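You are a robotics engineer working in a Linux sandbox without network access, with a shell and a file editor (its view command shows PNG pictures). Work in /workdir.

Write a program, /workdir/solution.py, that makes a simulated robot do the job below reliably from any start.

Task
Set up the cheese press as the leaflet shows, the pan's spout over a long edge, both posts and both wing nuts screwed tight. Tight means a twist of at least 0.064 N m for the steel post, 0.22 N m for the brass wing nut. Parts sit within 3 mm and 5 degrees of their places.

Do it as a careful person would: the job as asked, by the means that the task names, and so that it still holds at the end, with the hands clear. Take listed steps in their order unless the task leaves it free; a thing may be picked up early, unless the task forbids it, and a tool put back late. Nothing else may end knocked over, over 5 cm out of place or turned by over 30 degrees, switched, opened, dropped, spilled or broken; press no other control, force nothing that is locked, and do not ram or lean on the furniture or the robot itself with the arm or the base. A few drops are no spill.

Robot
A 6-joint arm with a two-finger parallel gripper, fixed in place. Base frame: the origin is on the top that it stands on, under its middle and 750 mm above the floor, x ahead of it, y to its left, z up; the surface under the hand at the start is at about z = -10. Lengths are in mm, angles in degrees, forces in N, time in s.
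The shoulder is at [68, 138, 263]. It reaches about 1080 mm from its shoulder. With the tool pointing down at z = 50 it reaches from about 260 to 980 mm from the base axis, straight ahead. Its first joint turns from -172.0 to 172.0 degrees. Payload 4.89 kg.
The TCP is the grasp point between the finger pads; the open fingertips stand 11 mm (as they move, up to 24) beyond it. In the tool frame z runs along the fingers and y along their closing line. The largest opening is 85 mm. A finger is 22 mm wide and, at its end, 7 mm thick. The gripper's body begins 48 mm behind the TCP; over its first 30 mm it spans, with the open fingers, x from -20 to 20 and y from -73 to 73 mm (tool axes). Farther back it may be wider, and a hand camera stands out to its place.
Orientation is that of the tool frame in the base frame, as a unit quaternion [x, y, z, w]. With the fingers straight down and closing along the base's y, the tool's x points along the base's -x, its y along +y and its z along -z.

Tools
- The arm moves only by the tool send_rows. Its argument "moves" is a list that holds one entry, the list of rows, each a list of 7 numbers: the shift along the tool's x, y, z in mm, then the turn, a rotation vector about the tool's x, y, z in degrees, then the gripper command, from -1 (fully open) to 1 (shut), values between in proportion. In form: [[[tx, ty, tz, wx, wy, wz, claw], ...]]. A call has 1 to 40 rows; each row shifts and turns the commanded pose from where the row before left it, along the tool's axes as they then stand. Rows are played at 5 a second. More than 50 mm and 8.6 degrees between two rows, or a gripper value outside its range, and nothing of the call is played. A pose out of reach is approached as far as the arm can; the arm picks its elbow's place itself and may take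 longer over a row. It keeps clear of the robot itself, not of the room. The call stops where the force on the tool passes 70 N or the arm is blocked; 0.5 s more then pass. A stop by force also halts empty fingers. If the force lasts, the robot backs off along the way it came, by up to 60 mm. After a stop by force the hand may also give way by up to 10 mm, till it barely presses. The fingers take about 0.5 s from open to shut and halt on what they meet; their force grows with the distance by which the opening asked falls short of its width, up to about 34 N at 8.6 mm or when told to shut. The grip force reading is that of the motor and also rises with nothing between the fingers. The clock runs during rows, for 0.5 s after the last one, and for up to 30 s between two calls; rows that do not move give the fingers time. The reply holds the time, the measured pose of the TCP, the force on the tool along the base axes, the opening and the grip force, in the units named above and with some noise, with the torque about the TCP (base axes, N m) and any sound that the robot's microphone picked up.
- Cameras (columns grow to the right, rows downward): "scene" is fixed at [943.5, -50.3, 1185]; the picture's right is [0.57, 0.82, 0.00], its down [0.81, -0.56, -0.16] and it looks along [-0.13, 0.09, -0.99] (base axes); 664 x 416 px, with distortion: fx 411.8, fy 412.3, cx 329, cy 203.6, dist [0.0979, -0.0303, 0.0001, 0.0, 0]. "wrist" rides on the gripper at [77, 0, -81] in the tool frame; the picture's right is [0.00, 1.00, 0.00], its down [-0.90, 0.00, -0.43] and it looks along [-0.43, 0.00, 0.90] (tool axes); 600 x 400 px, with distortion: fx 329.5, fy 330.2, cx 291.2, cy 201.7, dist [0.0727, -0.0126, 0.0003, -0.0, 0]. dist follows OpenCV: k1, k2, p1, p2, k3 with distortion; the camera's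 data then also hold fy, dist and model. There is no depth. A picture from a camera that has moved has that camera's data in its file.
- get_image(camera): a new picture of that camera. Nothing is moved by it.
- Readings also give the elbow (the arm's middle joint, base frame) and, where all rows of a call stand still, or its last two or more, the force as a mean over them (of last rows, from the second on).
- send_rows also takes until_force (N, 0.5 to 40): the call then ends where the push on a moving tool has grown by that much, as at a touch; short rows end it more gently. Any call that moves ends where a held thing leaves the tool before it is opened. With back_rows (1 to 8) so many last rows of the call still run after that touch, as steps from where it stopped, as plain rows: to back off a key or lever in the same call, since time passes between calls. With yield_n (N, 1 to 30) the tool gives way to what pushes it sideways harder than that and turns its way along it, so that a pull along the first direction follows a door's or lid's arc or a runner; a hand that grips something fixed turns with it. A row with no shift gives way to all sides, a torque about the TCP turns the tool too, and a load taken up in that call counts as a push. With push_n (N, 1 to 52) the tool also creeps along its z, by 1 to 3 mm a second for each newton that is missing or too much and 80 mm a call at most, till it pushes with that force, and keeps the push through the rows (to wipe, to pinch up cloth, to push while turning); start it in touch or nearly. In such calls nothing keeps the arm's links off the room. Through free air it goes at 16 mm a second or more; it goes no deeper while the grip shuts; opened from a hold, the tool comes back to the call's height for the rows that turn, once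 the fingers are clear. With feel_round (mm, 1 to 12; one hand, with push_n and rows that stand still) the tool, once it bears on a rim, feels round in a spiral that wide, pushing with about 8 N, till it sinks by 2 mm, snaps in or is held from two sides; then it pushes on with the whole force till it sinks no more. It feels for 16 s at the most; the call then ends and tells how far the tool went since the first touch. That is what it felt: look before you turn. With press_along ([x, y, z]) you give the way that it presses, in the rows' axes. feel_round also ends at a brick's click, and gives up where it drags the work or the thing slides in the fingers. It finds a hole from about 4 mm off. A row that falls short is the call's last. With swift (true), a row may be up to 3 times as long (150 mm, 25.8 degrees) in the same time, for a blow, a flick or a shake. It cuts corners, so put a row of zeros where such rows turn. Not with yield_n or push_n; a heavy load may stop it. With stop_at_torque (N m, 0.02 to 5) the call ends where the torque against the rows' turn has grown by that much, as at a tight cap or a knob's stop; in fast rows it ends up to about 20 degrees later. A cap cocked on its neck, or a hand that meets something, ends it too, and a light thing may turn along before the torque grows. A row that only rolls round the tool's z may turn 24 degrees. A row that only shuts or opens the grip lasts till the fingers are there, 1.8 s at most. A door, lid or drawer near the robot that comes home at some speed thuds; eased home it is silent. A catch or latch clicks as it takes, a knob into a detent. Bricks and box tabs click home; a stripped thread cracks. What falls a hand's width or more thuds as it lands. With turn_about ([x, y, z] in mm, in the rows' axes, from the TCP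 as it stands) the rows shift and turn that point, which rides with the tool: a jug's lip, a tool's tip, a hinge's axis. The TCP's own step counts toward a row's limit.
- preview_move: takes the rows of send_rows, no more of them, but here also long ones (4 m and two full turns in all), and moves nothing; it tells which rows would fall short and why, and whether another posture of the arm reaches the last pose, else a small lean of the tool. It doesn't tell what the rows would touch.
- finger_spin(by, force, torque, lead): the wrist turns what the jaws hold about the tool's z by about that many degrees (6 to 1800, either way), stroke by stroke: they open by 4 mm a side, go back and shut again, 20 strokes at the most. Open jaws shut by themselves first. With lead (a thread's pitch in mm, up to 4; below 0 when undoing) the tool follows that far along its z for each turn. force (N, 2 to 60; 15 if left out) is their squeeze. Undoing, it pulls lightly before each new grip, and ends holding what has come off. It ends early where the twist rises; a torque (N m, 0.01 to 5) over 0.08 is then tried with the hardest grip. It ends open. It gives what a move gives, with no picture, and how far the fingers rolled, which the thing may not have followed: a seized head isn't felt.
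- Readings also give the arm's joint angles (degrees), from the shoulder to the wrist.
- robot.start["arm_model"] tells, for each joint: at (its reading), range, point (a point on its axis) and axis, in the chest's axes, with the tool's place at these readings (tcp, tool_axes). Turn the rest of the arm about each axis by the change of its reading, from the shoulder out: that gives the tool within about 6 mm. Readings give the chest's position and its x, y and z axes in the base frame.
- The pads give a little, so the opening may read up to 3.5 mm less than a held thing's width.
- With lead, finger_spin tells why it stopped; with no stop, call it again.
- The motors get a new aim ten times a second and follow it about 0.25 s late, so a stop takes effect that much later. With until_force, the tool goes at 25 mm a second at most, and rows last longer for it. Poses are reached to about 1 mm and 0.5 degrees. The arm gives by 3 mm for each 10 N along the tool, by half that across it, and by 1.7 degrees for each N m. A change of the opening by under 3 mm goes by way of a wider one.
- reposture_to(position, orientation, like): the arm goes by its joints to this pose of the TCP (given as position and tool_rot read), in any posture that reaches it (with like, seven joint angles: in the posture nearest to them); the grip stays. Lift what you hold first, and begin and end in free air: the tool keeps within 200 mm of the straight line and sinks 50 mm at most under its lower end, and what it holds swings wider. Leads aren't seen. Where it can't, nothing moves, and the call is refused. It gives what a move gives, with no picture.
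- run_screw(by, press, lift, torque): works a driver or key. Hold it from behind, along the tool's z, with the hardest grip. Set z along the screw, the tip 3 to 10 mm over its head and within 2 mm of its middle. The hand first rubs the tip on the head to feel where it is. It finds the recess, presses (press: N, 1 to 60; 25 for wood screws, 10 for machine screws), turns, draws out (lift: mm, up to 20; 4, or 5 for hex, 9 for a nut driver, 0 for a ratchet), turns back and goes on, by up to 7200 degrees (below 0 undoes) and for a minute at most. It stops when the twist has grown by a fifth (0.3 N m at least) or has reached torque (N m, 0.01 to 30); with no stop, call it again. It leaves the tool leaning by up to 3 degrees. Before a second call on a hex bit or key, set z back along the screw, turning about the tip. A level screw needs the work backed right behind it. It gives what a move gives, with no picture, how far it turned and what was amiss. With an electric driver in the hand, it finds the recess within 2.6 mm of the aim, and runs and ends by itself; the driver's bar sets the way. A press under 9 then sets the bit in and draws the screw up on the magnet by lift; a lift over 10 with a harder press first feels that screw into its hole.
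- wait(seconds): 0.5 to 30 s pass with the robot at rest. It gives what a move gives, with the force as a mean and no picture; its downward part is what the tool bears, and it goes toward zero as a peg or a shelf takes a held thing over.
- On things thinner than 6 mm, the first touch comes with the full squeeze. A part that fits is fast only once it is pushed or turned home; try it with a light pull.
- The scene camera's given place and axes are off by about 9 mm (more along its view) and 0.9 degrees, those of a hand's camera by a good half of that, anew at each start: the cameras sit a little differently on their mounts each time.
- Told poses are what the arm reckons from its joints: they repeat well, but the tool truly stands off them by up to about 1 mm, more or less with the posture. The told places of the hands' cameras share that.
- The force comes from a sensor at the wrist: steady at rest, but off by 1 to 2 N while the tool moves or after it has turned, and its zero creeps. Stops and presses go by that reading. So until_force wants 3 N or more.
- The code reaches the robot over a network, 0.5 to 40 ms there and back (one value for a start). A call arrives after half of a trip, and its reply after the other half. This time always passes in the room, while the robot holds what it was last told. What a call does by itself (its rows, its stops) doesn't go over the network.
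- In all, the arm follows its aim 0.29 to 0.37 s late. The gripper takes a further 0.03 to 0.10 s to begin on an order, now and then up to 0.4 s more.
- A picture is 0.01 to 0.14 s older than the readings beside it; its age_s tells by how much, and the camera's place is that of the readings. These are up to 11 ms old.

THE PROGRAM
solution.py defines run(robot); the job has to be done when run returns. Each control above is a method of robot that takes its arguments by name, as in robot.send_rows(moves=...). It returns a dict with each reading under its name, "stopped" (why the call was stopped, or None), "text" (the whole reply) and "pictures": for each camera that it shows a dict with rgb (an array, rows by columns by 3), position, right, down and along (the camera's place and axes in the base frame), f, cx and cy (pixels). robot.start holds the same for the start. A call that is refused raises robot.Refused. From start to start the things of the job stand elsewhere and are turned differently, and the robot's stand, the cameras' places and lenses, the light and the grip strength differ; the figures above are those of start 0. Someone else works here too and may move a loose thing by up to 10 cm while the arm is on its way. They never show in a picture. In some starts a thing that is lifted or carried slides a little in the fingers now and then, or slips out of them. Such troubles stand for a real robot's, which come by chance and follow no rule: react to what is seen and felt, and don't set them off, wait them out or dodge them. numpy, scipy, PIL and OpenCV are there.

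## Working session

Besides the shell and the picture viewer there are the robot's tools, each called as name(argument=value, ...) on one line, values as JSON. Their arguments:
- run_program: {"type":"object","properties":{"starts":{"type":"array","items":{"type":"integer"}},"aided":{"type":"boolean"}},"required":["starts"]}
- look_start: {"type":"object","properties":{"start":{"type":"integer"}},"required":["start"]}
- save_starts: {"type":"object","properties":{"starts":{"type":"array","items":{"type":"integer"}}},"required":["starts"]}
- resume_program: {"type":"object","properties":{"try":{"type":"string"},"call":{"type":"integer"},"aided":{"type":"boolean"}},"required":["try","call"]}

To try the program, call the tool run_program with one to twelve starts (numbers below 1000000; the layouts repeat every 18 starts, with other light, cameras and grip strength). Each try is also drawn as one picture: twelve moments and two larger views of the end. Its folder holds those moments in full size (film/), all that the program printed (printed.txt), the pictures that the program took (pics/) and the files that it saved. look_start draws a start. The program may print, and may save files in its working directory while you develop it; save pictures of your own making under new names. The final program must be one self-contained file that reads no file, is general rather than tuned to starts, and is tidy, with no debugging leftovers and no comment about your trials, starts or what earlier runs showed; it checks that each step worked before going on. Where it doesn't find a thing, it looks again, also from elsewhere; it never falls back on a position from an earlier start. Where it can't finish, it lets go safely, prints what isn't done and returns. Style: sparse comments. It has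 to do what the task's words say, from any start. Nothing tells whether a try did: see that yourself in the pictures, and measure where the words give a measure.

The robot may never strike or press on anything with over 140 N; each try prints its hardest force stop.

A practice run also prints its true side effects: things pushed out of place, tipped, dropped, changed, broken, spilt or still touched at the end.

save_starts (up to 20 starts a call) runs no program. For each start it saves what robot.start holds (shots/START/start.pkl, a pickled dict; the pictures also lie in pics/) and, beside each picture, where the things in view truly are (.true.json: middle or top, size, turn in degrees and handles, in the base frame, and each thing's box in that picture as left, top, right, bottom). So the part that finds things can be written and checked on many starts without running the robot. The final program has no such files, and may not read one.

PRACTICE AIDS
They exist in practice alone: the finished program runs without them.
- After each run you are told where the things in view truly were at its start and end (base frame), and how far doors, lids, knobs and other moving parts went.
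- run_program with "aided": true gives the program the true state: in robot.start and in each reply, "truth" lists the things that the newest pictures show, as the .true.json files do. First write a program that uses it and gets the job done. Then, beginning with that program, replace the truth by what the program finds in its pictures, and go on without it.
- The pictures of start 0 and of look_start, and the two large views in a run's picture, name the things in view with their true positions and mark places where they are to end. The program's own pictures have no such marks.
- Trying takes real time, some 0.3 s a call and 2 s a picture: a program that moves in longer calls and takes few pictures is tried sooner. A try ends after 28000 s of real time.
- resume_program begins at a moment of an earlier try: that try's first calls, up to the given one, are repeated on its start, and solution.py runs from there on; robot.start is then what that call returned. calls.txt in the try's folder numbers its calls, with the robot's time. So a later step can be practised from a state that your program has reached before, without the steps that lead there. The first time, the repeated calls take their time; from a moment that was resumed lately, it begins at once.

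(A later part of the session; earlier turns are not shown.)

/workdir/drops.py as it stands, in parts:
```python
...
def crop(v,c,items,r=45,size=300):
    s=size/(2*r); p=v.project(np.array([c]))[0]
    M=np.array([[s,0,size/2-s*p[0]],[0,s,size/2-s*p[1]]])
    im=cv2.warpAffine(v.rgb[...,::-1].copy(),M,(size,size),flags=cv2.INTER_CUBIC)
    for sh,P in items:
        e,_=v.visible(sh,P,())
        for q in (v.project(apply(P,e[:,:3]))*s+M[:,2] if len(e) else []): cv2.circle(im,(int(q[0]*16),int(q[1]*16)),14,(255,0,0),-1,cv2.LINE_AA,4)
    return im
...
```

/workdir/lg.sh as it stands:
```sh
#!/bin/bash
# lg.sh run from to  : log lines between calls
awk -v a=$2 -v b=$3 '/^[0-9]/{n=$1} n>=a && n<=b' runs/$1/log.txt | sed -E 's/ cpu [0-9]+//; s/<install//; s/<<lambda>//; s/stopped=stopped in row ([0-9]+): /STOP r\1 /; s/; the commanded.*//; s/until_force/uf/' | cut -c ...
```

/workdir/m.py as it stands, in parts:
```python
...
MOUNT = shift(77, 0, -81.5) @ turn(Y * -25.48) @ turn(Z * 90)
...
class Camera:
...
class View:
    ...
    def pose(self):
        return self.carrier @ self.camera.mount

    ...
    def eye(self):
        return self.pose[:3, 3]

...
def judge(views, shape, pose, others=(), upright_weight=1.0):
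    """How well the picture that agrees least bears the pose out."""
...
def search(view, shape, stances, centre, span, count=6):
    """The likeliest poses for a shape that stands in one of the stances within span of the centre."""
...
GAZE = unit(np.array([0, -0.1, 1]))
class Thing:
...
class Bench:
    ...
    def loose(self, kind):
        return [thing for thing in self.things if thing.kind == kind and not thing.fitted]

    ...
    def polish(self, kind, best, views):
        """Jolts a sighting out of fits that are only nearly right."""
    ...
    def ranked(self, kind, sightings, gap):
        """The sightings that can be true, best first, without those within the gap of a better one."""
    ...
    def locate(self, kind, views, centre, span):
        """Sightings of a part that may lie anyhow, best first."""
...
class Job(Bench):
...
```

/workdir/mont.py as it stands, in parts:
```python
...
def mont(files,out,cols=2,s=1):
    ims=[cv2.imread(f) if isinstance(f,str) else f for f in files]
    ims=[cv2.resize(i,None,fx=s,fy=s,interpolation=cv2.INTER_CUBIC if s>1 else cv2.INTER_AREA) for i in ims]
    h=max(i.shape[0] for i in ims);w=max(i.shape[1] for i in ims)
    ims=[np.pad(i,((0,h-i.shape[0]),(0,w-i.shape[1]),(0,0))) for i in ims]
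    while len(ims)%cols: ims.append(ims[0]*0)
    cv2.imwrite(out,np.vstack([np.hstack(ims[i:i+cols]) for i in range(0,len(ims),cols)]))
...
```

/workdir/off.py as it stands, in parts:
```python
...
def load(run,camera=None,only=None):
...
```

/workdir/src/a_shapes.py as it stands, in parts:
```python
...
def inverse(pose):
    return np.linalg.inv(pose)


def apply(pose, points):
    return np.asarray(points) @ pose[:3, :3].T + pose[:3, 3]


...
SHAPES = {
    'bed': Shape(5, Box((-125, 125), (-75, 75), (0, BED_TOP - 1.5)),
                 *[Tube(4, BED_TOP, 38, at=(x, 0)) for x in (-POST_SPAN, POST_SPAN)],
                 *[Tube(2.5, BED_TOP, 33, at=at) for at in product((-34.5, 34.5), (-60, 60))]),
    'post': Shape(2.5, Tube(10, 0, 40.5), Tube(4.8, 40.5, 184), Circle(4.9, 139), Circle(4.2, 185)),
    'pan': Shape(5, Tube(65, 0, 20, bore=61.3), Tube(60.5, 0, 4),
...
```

run_program(starts=[1,7,41,2,12,6], aided=true)

```text
start 1: the program ran to its end; ended at 3177 s after 1268 calls; force stops 0; side effects: none; picture: runs/018_start1/film.png
truly, at the start (base frame, mm): marble press bed middle [622.0, 94.0, 19.0], turned 42.0 degrees; drip pan middle [348.0, -269.0, 18.0], turned 45.0 degrees; cheese mold middle [522.0, -117.0, 43.0], turned 45.0 degrees; follower disc middle [389.0, -100.0, 25.0], turned 45.0 degrees; pusher block middle [462.0, -211.0, 31.0], turned 45.0 degrees; maple press bar middle [918.0, 185.0, 24.0], turned 45.0 degrees; coil spring middle [760.0, 201.0, 24.0], turned 45.0 degrees; coil spring middle [799.0, 240.0, 24.0], turned 45.0 degrees; walnut yoke middle [873.0, 230.0, 22.0], turned 45.0 degrees; brass washer middle [1032.0, 302.0, 18.0], turned 45.0 degrees; brass washer middle [989.0, 344.0, 18.0],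 turned 45.0 degrees; steel post middle [840.0, 376.0, 101.0], turned 45.0 degrees; brass wing nut middle [849.0, 290.0, 19.0], turned 45.0 degrees; steel post middle [897.0, 433.0, 101.0], turned 45.0 degrees; brass wing nut middle [909.0, 350.0, 19.0], turned 45.0 degrees; cheese press leaflet middle [329.0, 294.0, 133.0], turned 59.0 degrees
truly, at the end (base frame, mm): marble press bed middle [621.0, 95.0, 19.0], turned 42.0 degrees; drip pan middle [615.0, 104.0, 35.0], turned -138.0 degrees; cheese mold middle [624.0, 95.0, 64.0], turned 86.0 degrees; follower disc middle [624.0, 96.0, 88.0], turned 56.0 degrees; pusher block middle [623.0, 96.0, 103.0], turned 34.0 degrees; maple press bar middle [622.0, 95.0, 134.0], turned 42.0 degrees; coil spring middle [692.0, 159.0, 158.0], turned 61.0 degrees; coil spring middle [552.0, 31.0, 158.0], turned -23.0 degrees; walnut yoke middle [622.0, 95.0, 180.0], turned 42.0 degrees; brass washer middle [692.0, 159.0, 188.0], turned -35.0 degrees; brass washer middle [551.0, 32.0, 188.0], turned -30.0 degrees; steel post middle [692.0, 159.0, 118.0], turned -25.0 degrees; brass wing nut middle [551.0, 31.0, 210.0], turned -48.0 degrees; steel post middle [551.0, 31.0, 118.0], turned -31.0 degrees; brass wing nut middle [714.0, 197.0, 14.0], turned -51.0 degrees
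[60] fitting the post: TIPPED
[386] fitting the follower: it left the fingers
[437] fitting the pusher: TIPPED
[636] fitting the pusher: it would not go in
[715] fitting the spring: TIPPED
[835] fitting the spring: it left the fingers
[876] fitting the spring: there is no way to grip it
[900] fitting the spring: there is no way to grip it
[925] fitting the spring: there is no way to grip it
[937] fitting the spring: there is no way to grip it
[982] fitting the yoke: it left the fingers
[1089] fitting the nut: TIPPED
[1113] fitting the nut: it left the fingers
[1168] fitting the nut: TIPPED
[1191] fitting the nut: it left the fingers
[1206] fitting the nut: there is no way to grip it
[1218] fitting the nut: there is no way to grip it
[1230] fitting the nut: there is no way to grip it
[1242] fitting the nut: there is no way to grip it
[1254] fitting the nut: there is no way to grip it
[1266] fitting the nut: there is no way to grip it
[1268] Stopped: fitting the nut failed
[1268] Not done: nut, tightening the nuts cpu 985

start 7: the program ran to its end; ended at 2912 s after 678 calls; force stops 0; side effects: none; picture: runs/018_start7/film.png
truly, at the start (base frame, mm): marble press bed middle [631.0, 83.0, 19.0], turned 46.0 degrees; drip pan middle [337.0, -269.0, 18.0], turned 39.0 degrees; cheese mold middle [523.0, -133.0, 43.0], turned 39.0 degrees; follower disc middle [393.0, -104.0, 25.0], turned 39.0 degrees; pusher block middle [455.0, -221.0, 31.0], turned 39.0 degrees; maple press bar middle [918.0, 185.0, 24.0], turned 45.0 degrees; coil spring middle [760.0, 202.0, 24.0], turned 45.0 degrees; coil spring middle [799.0, 240.0, 24.0], turned 45.0 degrees; walnut yoke middle [873.0, 231.0, 22.0], turned 45.0 degrees; brass washer middle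 [1032.0, 302.0, 18.0], turned 45.0 degrees; brass washer middle [989.0, 344.0, 18.0], turned 45.0 degrees; steel post middle [840.0, 376.0, 101.0], turned 45.0 degrees; brass wing nut middle [849.0, 290.0, 19.0], turned 45.0 degrees; steel post middle [897.0, 433.0, 101.0], turned 45.0 degrees; brass wing nut middle [909.0, 350.0, 19.0], turned 45.0 degrees; cheese press leaflet middle [408.0, 378.0, 133.0], turned 33.0 degrees
truly, at the end (base frame, mm): marble press bed middle [630.0, 83.0, 19.0], turned 46.0 degrees; drip pan middle [337.0, -269.0, 18.0], turned 39.0 degrees; cheese mold middle [523.0, -133.0, 43.0], turned 39.0 degrees; follower disc middle [393.0, -104.0, 25.0], turned 39.0 degrees; pusher block middle [455.0, -221.0, 31.0], turned 39.0 degrees; maple press bar middle [918.0, 185.0, 24.0], turned 45.0 degrees; coil spring middle [760.0, 202.0, 24.0], turned 45.0 degrees; coil spring middle [799.0, 240.0, 24.0], turned 45.0 degrees; walnut yoke middle [873.0, 231.0, 22.0], turned 45.0 degrees; brass washer middle [1032.0, 302.0, 18.0], turned 45.0 degrees; brass washer middle [989.0, 344.0, 18.0], turned 45.0 degrees; steel post middle [638.0, 402.0, 8.0], turned -17.0 degrees; brass wing nut middle [849.0, 290.0, 19.0], turned 45.0 degrees; steel post middle [564.0, 15.0, 118.0], turned -29.0 degrees; brass wing nut middle [909.0, 350.0, 19.0], turned 45.0 degrees
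[35] fitting the post: TIPPED
[119] fitting the post: there is no way to grip it
[331] fitting the post: there is no way to grip it
[387] fitting the post: there is no way to grip it
[415] fitting the post: there is no way to grip it
[494] fitting the post: there is no way to grip it
[512] fitting the post: there is no way to grip it
[604] fitting the post: there is no way to grip it
[676] fitting the post: there is no way to grip it
[678] Stopped: fitting the post failed
[678] Not done: post, pan, mold, follower, pusher, bar, spring, spring, yoke, washer, washer, nut, nut, tightening the nuts cpu 1643

start 41: the program ran to its end; ended at 2084 s after 544 calls; force stops 0; side effects: none; picture: runs/018_start41/film.png
truly, at the start (base frame, mm): marble press bed middle [719.0, -43.0, 9.0], turned 87.0 degrees; drip pan middle [802.0, -499.0, 8.0], turned 94.0 degrees; cheese mold middle [801.0, -268.0, 33.0], turned 94.0 degrees; follower disc middle [702.0, -357.0, 15.0], turned 94.0 degrees; pusher block middle [833.0, -375.0, 21.0], turned 94.0 degrees; maple press bar middle [868.0, 230.0, 14.0], turned 90.0 degrees; coil spring middle [745.0, 130.0, 14.0], turned 90.0 degrees; coil spring middle [745.0, 185.0, 14.0], turned 90.0 degrees; walnut yoke middle [804.0, 230.0, 12.0], turned 90.0 degrees; brass washer middle [866.0, 393.0, 8.0], turned 90.0 degrees; brass washer middle [806.0, 393.0, 8.0], turned 90.0 degrees; steel post middle [678.0, 310.0, 91.0], turned 90.0 degrees; brass wing nut middle [745.0, 255.0, 9.0], turned 90.0 degrees; steel post middle [678.0, 390.0, 91.0], turned 90.0 degrees; brass wing nut middle [745.0, 340.0, 9.0], turned 90.0 degrees; gingham napkin middle [291.0, 347.0, 10.0], its own corners [[385.0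, 295.0, -9.0], [348.0, 393.0, -9.0], [285.0, 472.0, -9.0], [173.0, 292.0, -8.0]], 23% lying open
truly, at the end (base frame, mm): marble press bed middle [719.0, -43.0, 9.0], turned 87.0 degrees; drip pan middle [802.0, -499.0, 8.0], turned 94.0 degrees; cheese mold middle [801.0, -268.0, 33.0], turned 94.0 degrees; follower disc middle [702.0, -357.0, 15.0], turned 94.0 degrees; pusher block middle [833.0, -375.0, 21.0], turned 94.0 degrees; maple press bar middle [868.0, 230.0, 14.0], turned 90.0 degrees; coil spring middle [745.0, 130.0, 14.0], turned 90.0 degrees; coil spring middle [745.0, 185.0, 14.0], turned 90.0 degrees; walnut yoke middle [804.0, 230.0, 12.0], turned 90.0 degrees; brass washer middle [866.0, 393.0, 8.0], turned 90.0 degrees; brass washer middle [806.0, 393.0, 8.0], turned 90.0 degrees; steel post middle [599.0, 236.0, 3.0], turned -40.0 degrees; brass wing nut middle [745.0, 255.0, 9.0], turned 90.0 degrees; steel post middle [715.0, -138.0, 108.0], turned 57.0 degrees; brass wing nut middle [745.0, 340.0, 9.0], turned 90.0 degrees; cheese press leaflet middle [413.0, -170.0, 123.0], turned 104.0 degrees
[52] fitting the post: TIPPED
[138] fitting the post: the press is not in view
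[171] fitting the post: the press is not in view
[243] fitting the post: the press is not in view
[271] fitting the post: the press is not in view
[354] fitting the post: it left the fingers
[456] fitting the post: there is no way to grip it
[513] fitting the post: the press is not in view
[539] fitting the post: it left the fingers
[544] Stopped: fitting the post failed
[544] Not done: post, pan, mold, follower, pusher, bar, spring, spring, yoke, washer, washer, nut, nut, tightening the nuts cpu 1056

start 2: the program ran to its end; ended at 6019 s after 2387 calls; force stops 0; side effects: none; picture: runs/018_start2/film.png
truly, at the start (base frame, mm): marble press bed middle [735.0, -50.0, 9.0], turned 90.0 degrees; drip pan middle [802.0, -496.0, 8.0], turned 93.0 degrees; cheese mold middle [803.0, -266.0, 33.0], turned 93.0 degrees; follower disc middle [702.0, -354.0, 15.0], turned 93.0 degrees; pusher block middle [834.0, -372.0, 21.0], turned 93.0 degrees; maple press bar middle [868.0, 230.0, 14.0], turned 90.0 degrees; coil spring middle [745.0, 130.0, 14.0], turned 90.0 degrees; coil spring middle [745.0, 185.0, 14.0], turned 90.0 degrees; walnut yoke middle [804.0, 230.0, 12.0], turned 90.0 degrees; brass washer middle [866.0, 393.0, 8.0], turned 90.0 degrees; brass washer middle [806.0, 393.0, 8.0], turned 90.0 degrees; steel post middle [678.0, 310.0, 91.0], turned 90.0 degrees; brass wing nut middle [745.0, 255.0, 9.0], turned 90.0 degrees; steel post middle [678.0, 390.0, 91.0], turned 90.0 degrees; brass wing nut middle [745.0, 340.0, 9.0], turned 90.0 degrees; cheese press leaflet middle [373.0, -7.0, 123.0], turned 109.0 degrees
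truly, at the end (base frame, mm): marble press bed middle [735.0, -50.0, 9.0], turned 90.0 degrees; drip pan middle [746.0, -51.0, 25.0], turned 90.0 degrees; cheese mold middle [733.0, -50.0, 54.0], turned 64.0 degrees; follower disc middle [734.0, -49.0, 78.0], turned 123.0 degrees; pusher block middle [796.0, -357.0, 22.0], turned -30.0 degrees; maple press bar middle [868.0, 230.0, 14.0], turned 90.0 degrees; coil spring middle [745.0, 130.0, 14.0], turned 90.0 degrees; coil spring middle [745.0, 185.0, 14.0], turned 90.0 degrees; walnut yoke middle [804.0, 230.0, 12.0], turned 90.0 degrees; brass washer middle [866.0, 393.0, 8.0], turned 90.0 degrees; brass washer middle [806.0, 393.0, 8.0], turned 90.0 degrees; steel post middle [736.0, 45.0, 108.0], turned 50.0 degrees; brass wing nut middle [745.0, 255.0, 9.0], turned 90.0 degrees; steel post middle [735.0, -145.0, 108.0], turned 59.0 degrees; brass wing nut middle [745.0, 340.0, 9.0], turned 90.0 degrees
[32] fitting the post: TIPPED
[115] fitting the post: there is no way to grip it
[431] fitting the post: there is no way to grip it
[535] fitting the post: there is no way to grip it
[1066] fitting the pusher: TIPPED
[1250] fitting the pusher: it would not go in
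[1438] fitting the pusher: it would not go in
[1626] fitting the pusher: it would not go in
[1814] fitting the pusher: it would not go in
[2002] fitting the pusher: it would not go in
[2190] fitting the pusher: it would not go in
[2378] fitting the pusher: it would not go in
[2387] Stopped: fitting the pusher failed
[2387] Not done: pusher, bar, spring, spring, yoke, washer, washer, nut, nut, tightening the nuts cpu 2347

start 12: the program ran to its end; ended at 2543 s after 1230 calls; force stops 0; side effects: none; picture: runs/018_start12/film.png
truly, at the start (base frame, mm): marble press bed middle [611.0, 106.0, 19.0], turned 48.0 degrees; drip pan middle [366.0, -287.0, 18.0], turned 49.0 degrees; cheese mold middle [529.0, -123.0, 43.0], turned 49.0 degrees; follower disc middle [396.0, -115.0, 25.0], turned 49.0 degrees; pusher block middle [476.0, -221.0, 31.0], turned 49.0 degrees; maple press bar middle [918.0, 185.0, 24.0], turned 45.0 degrees; coil spring middle [760.0, 202.0, 24.0], turned 45.0 degrees; coil spring middle [799.0, 240.0, 24.0], turned 45.0 degrees; walnut yoke middle [873.0, 231.0, 22.0], turned 45.0 degrees; brass washer middle [1032.0, 302.0, 18.0], turned 45.0 degrees; brass washer middle [989.0, 344.0, 18.0], turned 45.0 degrees; steel post middle [840.0, 376.0, 101.0], turned 45.0 degrees; brass wing nut middle [849.0, 290.0, 19.0], turned 45.0 degrees; steel post middle [897.0, 433.0, 101.0], turned 45.0 degrees; brass wing nut middle [909.0, 350.0, 19.0], turned 45.0 degrees; curd board middle [410.0, -182.0, 4.0], turned 49.0 degrees
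truly, at the end (base frame, mm): marble press bed middle [610.0, 106.0, 19.0], turned 48.0 degrees; drip pan middle [619.0, 99.0, 35.0], turned 48.0 degrees; cheese mold middle [610.0, 107.0, 64.0], turned 95.0 degrees; follower disc middle [609.0, 108.0, 87.0], turned 75.0 degrees; pusher block middle [609.0, 109.0, 103.0], turned 58.0 degrees; maple press bar middle [610.0, 107.0, 133.0], turned 48.0 degrees; walnut yoke middle [610.0, 107.0, 179.0], turned 48.0 degrees; brass washer middle [674.0, 177.0, 187.0], turned 145.0 degrees; brass washer middle [546.0, 36.0, 188.0], turned -31.0 degrees; steel post middle [674.0, 177.0, 118.0], turned -148.0 degrees; brass wing nut middle [546.0, 36.0, 201.0], turned -61.0 degrees; steel post middle [546.0, 36.0, 118.0], turned -27.0 degrees; brass wing nut middle [674.0, 177.0, 201.0], turned 133.0 degrees; cheese press leaflet middle [365.0, 323.0, 133.0], turned 52.0 degrees
[42] fitting the post: TIPPED
[125] fitting the post: it left the fingers
[263] fitting the follower: it left the fingers
[313] fitting the pusher: TIPPED
[496] fitting the pusher: it would not go in
[578] fitting the spring: TIPPED
[756] fitting the washer: it left the fingers
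[779] fitting the washer: it left the fingers
[884] fitting the nut: TIPPED
[907] fitting the nut: it has to be taken in another way
[1230] done cpu 499

start 6: the program ran to its end; ended at 2524 s after 1258 calls; force stops 0; side effects: none; picture: runs/018_start6/film.png
truly, at the start (base frame, mm): marble press bed middle [733.0, -40.0, 9.0], turned 91.0 degrees; drip pan middle [797.0, -496.0, 8.0], turned 86.0 degrees; cheese mold middle [825.0, -268.0, 33.0], turned 86.0 degrees; follower disc middle [715.0, -343.0, 15.0], turned 86.0 degrees; pusher block middle [843.0, -377.0, 21.0], turned 86.0 degrees; maple press bar middle [868.0, 230.0, 14.0], turned 90.0 degrees; coil spring middle [745.0, 130.0, 14.0], turned 90.0 degrees; coil spring middle [745.0, 185.0, 14.0], turned 90.0 degrees; walnut yoke middle [804.0, 230.0, 12.0], turned 90.0 degrees; brass washer middle [866.0, 393.0, 8.0], turned 90.0 degrees; brass washer middle [806.0, 393.0, 8.0], turned 90.0 degrees; steel post middle [678.0, 310.0, 91.0], turned 90.0 degrees; brass wing nut middle [745.0, 255.0, 9.0], turned 90.0 degrees; steel post middle [678.0, 390.0, 91.0], turned 90.0 degrees; brass wing nut middle [745.0, 340.0, 9.0], turned 90.0 degrees; curd board middle [767.0, -386.0, -6.0], turned 86.0 degrees
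truly, at the end (base frame, mm): marble press bed middle [732.0, -41.0, 9.0], turned 91.0 degrees; drip pan middle [743.0, -43.0, 25.0], turned 91.0 degrees; cheese mold middle [731.0, -43.0, 54.0], turned 124.0 degrees; follower disc middle [730.0, -42.0, 78.0], turned 103.0 degrees; pusher block middle [730.0, -42.0, 93.0], turned 172.0 degrees; maple press bar middle [731.0, -42.0, 124.0], turned -89.0 degrees; walnut yoke middle [731.0, -42.0, 170.0], turned -89.0 degrees; brass washer middle [729.0, 53.0, 178.0], turned 24.0 degrees; brass washer middle [734.0, -136.0, 178.0], turned 25.0 degrees; steel post middle [730.0, 54.0, 108.0], turned -100.0 degrees; brass wing nut middle [697.0, 316.0, 9.0], turned 91.0 degrees; steel post middle [734.0, -136.0, 108.0], turned 77.0 degrees; brass wing nut middle [734.0, -136.0, 200.0], turned 1.0 degrees
[34] fitting the post: TIPPED
[59] fitting the post: it left the fingers
[301] fitting the post: it would not go in
[494] fitting the post: it would not go in
[752] fitting the mold: it left the fingers
[791] fitting the follower: it is not where it was
[831] fitting the pusher: it is not where it was
[854] fitting the pusher: TIPPED
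[931] fitting the spring: TIPPED
[952] fitting the spring: the fingers met something
[982] fitting the spring: it is not where it was
[1193] fitting the nut: it is not where it was
[1211] fitting the nut: the fingers met something
[1218] fitting the nut: the fingers met something
[1225] fitting the nut: the fingers met something
[1231] fitting the nut: the fingers met something
[1239] fitting the nut: the fingers met something
[1248] fitting the nut: the fingers met something
[1254] fitting the nut: the fingers met something
[1258] Stopped: fitting the nut failed
[1258] Not done: nut, tightening the nuts cpu 521
```

```bash
cd /workdir; cat > fnd.py <<'EOF'
# accepted finds: best polish of each examine with score>0.33
import sys,re
for run in sys.argv[1:]:
    best=None; n=0; out=[]
    for l in open(f'runs/{run}/log.txt'):
        m=re.match(r'  ## polish (\w+) ([\d.]+)/([\d.]+) (.*) cpu',l)
        if m:
            if not best or float(m[2])>float(best[2]): best=m
        elif not l.startswith('  ##'):
            if best and (float(best[2])>0.35 or re.search(r' e\d ',best[4])): out.append(f'{n}:{best[1]} {best[2]}/{best[3]} {best[4]}')
            best=None
            if l[0]!=' ': n=l.split()[0]
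    print(run,'; '.join(out))
EOF
python3 fnd.py 018_start{7,41,2,1,12,6}
```

```text
018_start7 57:post 0.52/0.46 t92 e283 T0; 331:post 0.50/0.52 t93 e341 T92; 387:post 0.48/0.43 t93 e358 T92; 415:post 0.54/0.45 t93 e341 T92; 494:post 0.38/0.73 t91 e370 T92; 512:post 0.55/0.55 t91 e341 T92; 604:post 0.52/0.47 t93 e341 T92; 622:post 0.37/0.49 t92 e346 T92; 676:post 0.40/0.62 t91 e275 T92
018_start41 67:post 0.38/1.00 t94 e1 T94; 162:post 0.37/1.00 t94 e2 T94; 196:post 0.36/1.00 t94 e1 T94; 234:post 0.39/1.00 t95 e2 T94; 262:post 0.40/1.00 t95 e2 T95; 290:post 0.36/1.00 t86 e7 T95; 346:post 0.39/1.00 t95 e1 T95; 370:post 0.34/1.00 t94 e2 T95; 382:post 0.37/0.46 t93 e266 T95; 440:post 0.37/0.70 t92 e278 T95; 456:post 0.38/0.46 t93 e262 T95; 504:post 0.39/1.00 t95 e1 T95; 531:post 0.38/1.00 t94 e2 T95
018_start2 54:post 0.38/0.58 t93 e280 T0; 187:post 0.36/0.95 t93 e288 T0; 333:post 0.33/1.00 t95 e3 T92; 359:post 0.36/1.00 t91 e1 T92; 431:post 0.47/0.55 t91 e357 T92; 497:post 0.36/0.61 t87 e398 T0; 535:post 0.37/0.54 t88 e357 T92; 911:post 0.39/1.00 t92 e2 T92; 1082:pusher 0.78/1.00 t90 e1 T90; 1270:pusher 0.69/1.00 t91 e1 T90; 1458:pusher 0.71/1.00 t91 e1 T90; 1646:pusher 0.75/1.00 t90 e1 T90; 1834:pusher 0.73/1.00 t91 e1 T90; 2022:pusher 0.71/1.00 t90 e1 T90; 2210:pusher 0.72/1.00 t90 e1 T90
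018_start1 76:post 0.43/1.00 t91 e2 T92; 402:follower 0.70/1.00 t0 e0 T0; 453:pusher 0.79/1.00 t90 e1 T90; 655:pusher 0.73/1.00 t90 e0 T90; 743:spring 0.32/1.00 t10 e5 T90; 825:spring 0.43/1.00 t97 e2 T90; 849:spring 0.38/0.95 t87 e6 T90; 894:spring 0.27/1.00 t1 e4 T90; 900:spring 0.46/1.00 t91 e1 T90; 925:spring 0.42/1.00 t93 e1 T90; 937:spring 0.38/1.00 t91 e1 T90; 949:spring 0.42/1.00 t94 e1 T90; 996:yoke 0.71/1.00 t0 e1 T0; 1105:nut 0.66/1.00 t0 e0 T0; 1134:nut 0.60/1.00 t0 e1 T0; 1183:nut 0.67/1.00 t1 e0 T0; 1206:nut 0.62/1.00 t32 e1 T32; 1218:nut 0.66/1.00 t32 e0 T32; 1230:nut 0.61/1.00 t32 e1 T32; 1242:nut 0.61/1.00 t33 e1 T32; 1254:nut 0.57/1.00 t33 e1 T32; 1266:nut 0.65/1.00 t32 e1 T32
018_start12 57:post 0.45/1.00 t91 e3 T92; 141:post 0.43/1.00 t94 e1 T95; 278:follower 0.65/1.00 t0 e1 T0; 329:pusher 0.77/1.00 t90 e1 T90; 516:pusher 0.73/1.00 t90 e1 T90; 594:spring 0.31/1.00 t89 e1 T90; 600:spring 0.34/1.00 t91 e1 T90; 645:spring 0.38/1.00 t89 e1 T90; 771:washer 0.72/1.00 t1 e2 T0; 794:washer 0.84/1.00 t3 e2 T0; 900:nut 0.61/1.00 t127 e2 T127; 926:nut 0.62/1.00 t127 e1 T127
018_start6 49:post 0.41/0.98 t91 e2 T92; 74:post 0.52/1.00 t0 e1 T0; 325:post 0.44/0.98 t91 e0 T92; 512:post 0.38/0.98 t92 e2 T92; 766:mold 0.72/1.00 t0 e2 T0; 805:follower 0.63/1.00 t0 e2 T0; 844:pusher 0.53/1.00 t0 e3 T0; 870:pusher 0.67/1.00 t89 e2 T90; 946:spring 0.62/0.94 t2 e1 T0; 1002:spring 0.37/1.00 t90 e1 T90; 1206:nut 0.64/1.00 t0 e1 T0
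```

```bash
cd /workdir && cat > ex.py <<'EOF'
from drops import *
class R: pass
def job_at(run,n,count=3):
    run='runs/'+run
    ns=[k for k in sorted(int(f[-8:-4]) for f in glob.glob(run+'/p*.pkl')) if k<=n][-count:]
    st=pickle.load(open(f'{run}/p{ns[-1]:04d}.pkl','rb'))['state']
    r=R(); r.start=pickle.load(open(run+'/start.pkl','rb')); j=Job(r); j.table=st['table']
    for a,P,f in st['things']:
        t=Thing(a,P); t.fitted=f; j.things.append(t)
    j.bed=j.loose('bed')[0]
    for t in j.things:
        if t.fitted: j.fitted[t.kind,int(np.sign(round(apply(inverse(j.bed.pose),t.middle)[0]/95)))]=t
    return j,load(run,Camera(st['mount']),ns)
def target(vs):
    A=np.zeros((3,3)); b=np.zeros(3)
    for v in vs:
        d=(v.carrier@MOUNT)[:3,:3]@GAZE; M=np.eye(3)-np.outer(d,d); A+=M; b+=M@(v.carrier@MOUNT)[:3,3]
    return np.linalg.solve(A,b)
def exam(j,vs,k):
    f=j.ranked(k,[j.polish(k,s,vs) for s in j.locate(k,vs,target(vs),30+0.4*SHAPES[k].radius)[:3]],0)
    return f[0] if f else None
if __name__=='__main__':
    ims=[]
    for a in sys.argv[1:]:
        run,n,k=a.split(':'); j,vs=job_at(run,int(n)); s=exam(j,vs,k); sh=SHAPES[k]
        print(a,round(s.score,2),apply(s.pose,sh.middle),s.pose[:3,2],[round(judge([v],sh,s.pose).score,2) for v in vs])
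        pickle.dump(s.pose,open(f'/tmp/{a}.pkl','wb'))
        for v,it in zip(vs,([(sh,s.pose)],[],[])): ims.append(crop(v,apply(s.pose,sh.middle),it,int(25+1.1*sh.radius),300))
    mont(ims,'v/a.png',3,1)
EOF
python3 ex.py 018_start7:331:post 018_start41:67:post 018_start2:1082:pusher 018_start12:594:spring
```

```text
018_start7:331:post 0.25 [921.4  219.89  14.13] [ 0.82  0.57 -0.04] [np.float64(0.2), np.float64(0.2), np.float64(0.2)]
018_start41:67:post 0.37 [590.25 240.18   0.5 ] [-0.82 -0.57 -0.08] [np.float64(0.43), np.float64(0.43), np.float64(0.37)]
018_start2:1082:pusher 0.78 [ 791.28 -354.05   22.  ] [ 0.51  0.86 -0.01] [np.float64(0.84), np.float64(0.78), np.float64(0.9)]
018_start12:594:spring 0.31 [782.16 249.93  17.65] [0.04 1.   0.02] [np.float64(0.42), np.float64(0.38), np.float64(0.31)]
```

View /workdir/v/a.png

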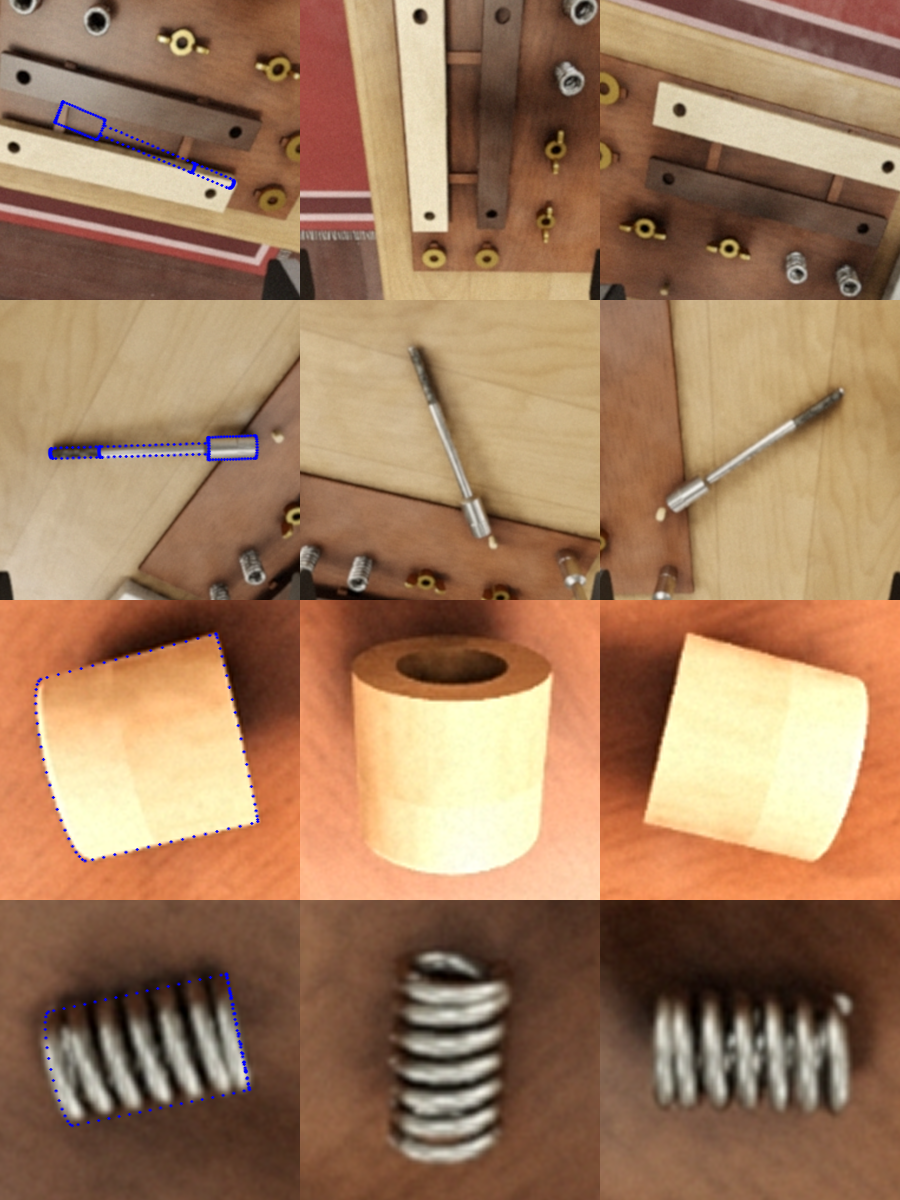

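```bash
cd /workdir && python3 ex.py 018_start1:1206:nut 018_start1:900:spring; grep -h "## choose\|!!" runs/018_start41/log.txt | cut -c1-100 | head -4;  ./lg.sh 018_start41 134 139 150; grep -n "!!" runs/018_start6/log.txt | head -3; awk '/!! fitting the post: it would not/{exit} /## choose|## track_load|## track_bed/{print} /## enter/{if(n++%9==0)print}' runs/018_start6/log.txt | tail -17 | cut -c1-150
```

```text
018_start1:1206:nut 0.62 [713.95 196.55  14.36] [-0.37 -0.39  0.85] [np.float64(0.64), np.float64(0.62), np.float64(0.63)]
018_start1:900:spring 0.43 [794.17 200.37  17.72] [-0.84  0.54  0.05] [np.float64(0.45), np.float64(0.56), np.float64(0.43)]
  ## choose post -1 at [677.9 310.2  -1.8] lean 0 [15.5 86.   0.5] cpu 88
  !! fitting the post: TIPPED
  ## choose post -1 at [678.4 389.7  -1.8] lean 0 [21.7 77.7  6.7] cpu 126
  ## choose post 1 at [665.8 293.    8.4] lean 28 [  6.8 123.  -25.1] cpu 130
134 402.2 probe<pick uf=7 [609.6 254.2 17.3] F [0.2 0.3 -0.4] tz -0.01 o 24.8 j6 -25.4 
135 403.3 grip<take<pick [609.5 254.2 17.3] F [-0.66 0.06 0.12] tz 0.01 o 9.7 j6 -25.4 
136 405.1 probe<lift<pick uf=20 [609.1 254.1 47.5] F [-0.3 0.1 -1.9] tz -0.04 o 9.7 j6 -25.4 
137 412.9 follow<go<place [730.1 38.3 125.3] F [6.3 4.5 -0.2] tz 1.08 o 9.7 j6 19.3 
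138 PIC wrist sight<place<_tipping_place
  ## track_load post 0.43/0.31 slid 0.50/0.33 d [-2.4 -0.2  0.2] [-0.1 -1.4 -0.1] ERR [-0.3  0.4 -4. ] yaw 67.1 tilt 0
  ## track_bed None 0.57/0.06 d [ 0.2 -0.1] -0.12 ERR [0.4 0.2 0.2] yaw 0.3 tilt 0
  !! fitting the post: the press is not in view
139 416.5 probe<lift<put_back uf=20 [730.2 38.5 155.3] F [-0.4 0.4 -2.8] tz -0.04 o 9.7 j6 19.3 
47:  !! fitting the post: TIPPED
82:  !! fitting the post: it left the fingers
503:  !! fitting the post: it would not go in
  ## track_load post 0.57/0.42 slid 0.73/0.42 d [-0.5  0.2  1.1] [-0.1 -0.   0.1] ERR [-0.   1.1 -0.2] yaw -18.8 tilt 1 cpu 157
  ## track_bed True 0.49/0.34 d [1.  0.1] 0.41 ERR [-1.5  0.8 -0.3] yaw 0.8 tilt 0 cpu 157
  ## track_load post 0.74/0.42 slid 0.75/0.42 d [-0.   0.   0.1] [-0. -0.  0.] ERR [ 0.9  1.1 -0.1] yaw -18.9 tilt 1 cpu 158
  ## track_bed False 0.53/0.34 d [0.  0.2] -0.10 ERR [-1.5  0.8 -0.3] yaw 0.8 tilt 0 cpu 159
  ## track_load post 0.76/0.43 slid 0.77/0.43 d [0. 0. 0.] [-0. -0.  0.] ERR [ 0.6  0.9 -0.3] yaw -18.3 tilt 1 cpu 160
  ## track_bed False 0.44/0.40 d [0.2 0.3] 0.17 ERR [-1.5  0.8 -0.3] yaw 0.8 tilt 0 cpu 160
  ## track_load post 0.74/0.44 slid 0.76/0.44 d [-0.2  0.   0.4] [-0.  0.  0.] ERR [ 0.3  1.2 -0.2] yaw -18.3 tilt 2 cpu 162
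  ## track_bed False 0.42/0.40 d [0.2 0. ] 0.17 ERR [-1.5  0.8 -0.3] yaw 0.8 tilt 0 cpu 162
  ## enter False [ 0.4 -0.3  7.9] cpu 162
  ## enter False [-0.1  0.3  8. ] cpu 162
  ## enter False [ 0.5 -0.   7.9] cpu 162
  ## track_load post 0.77/0.44 slid 0.74/0.44 d [-0. -0. -0.] [-0.  0.  0.] ERR [ 0.8  1.  -0.7] yaw -18.2 tilt 1 cpu 164
  ## track_bed False 0.44/0.41 d [0.2 0.1] 0.20 ERR [-1.5  0.8 -0.3] yaw 0.8 tilt 0 cpu 164
  ## enter False [ 0.3 -0.   7.9] cpu 164
  ## enter False [ 0.2 -0.2  8. ] cpu 164
  ## track_load post 0.74/0.44 slid 0.72/0.44 d [ 0.  0. -0.] [-0.  0.  0.] ERR [1.  0.5 0.3] yaw -17.2 tilt 1 cpu 166
  ## track_bed False 0.44/0.40 d [0.1 0.2] 0.23 ERR [-1.5  0.8 -0.3] yaw 0.8 tilt 0 cpu 166
```

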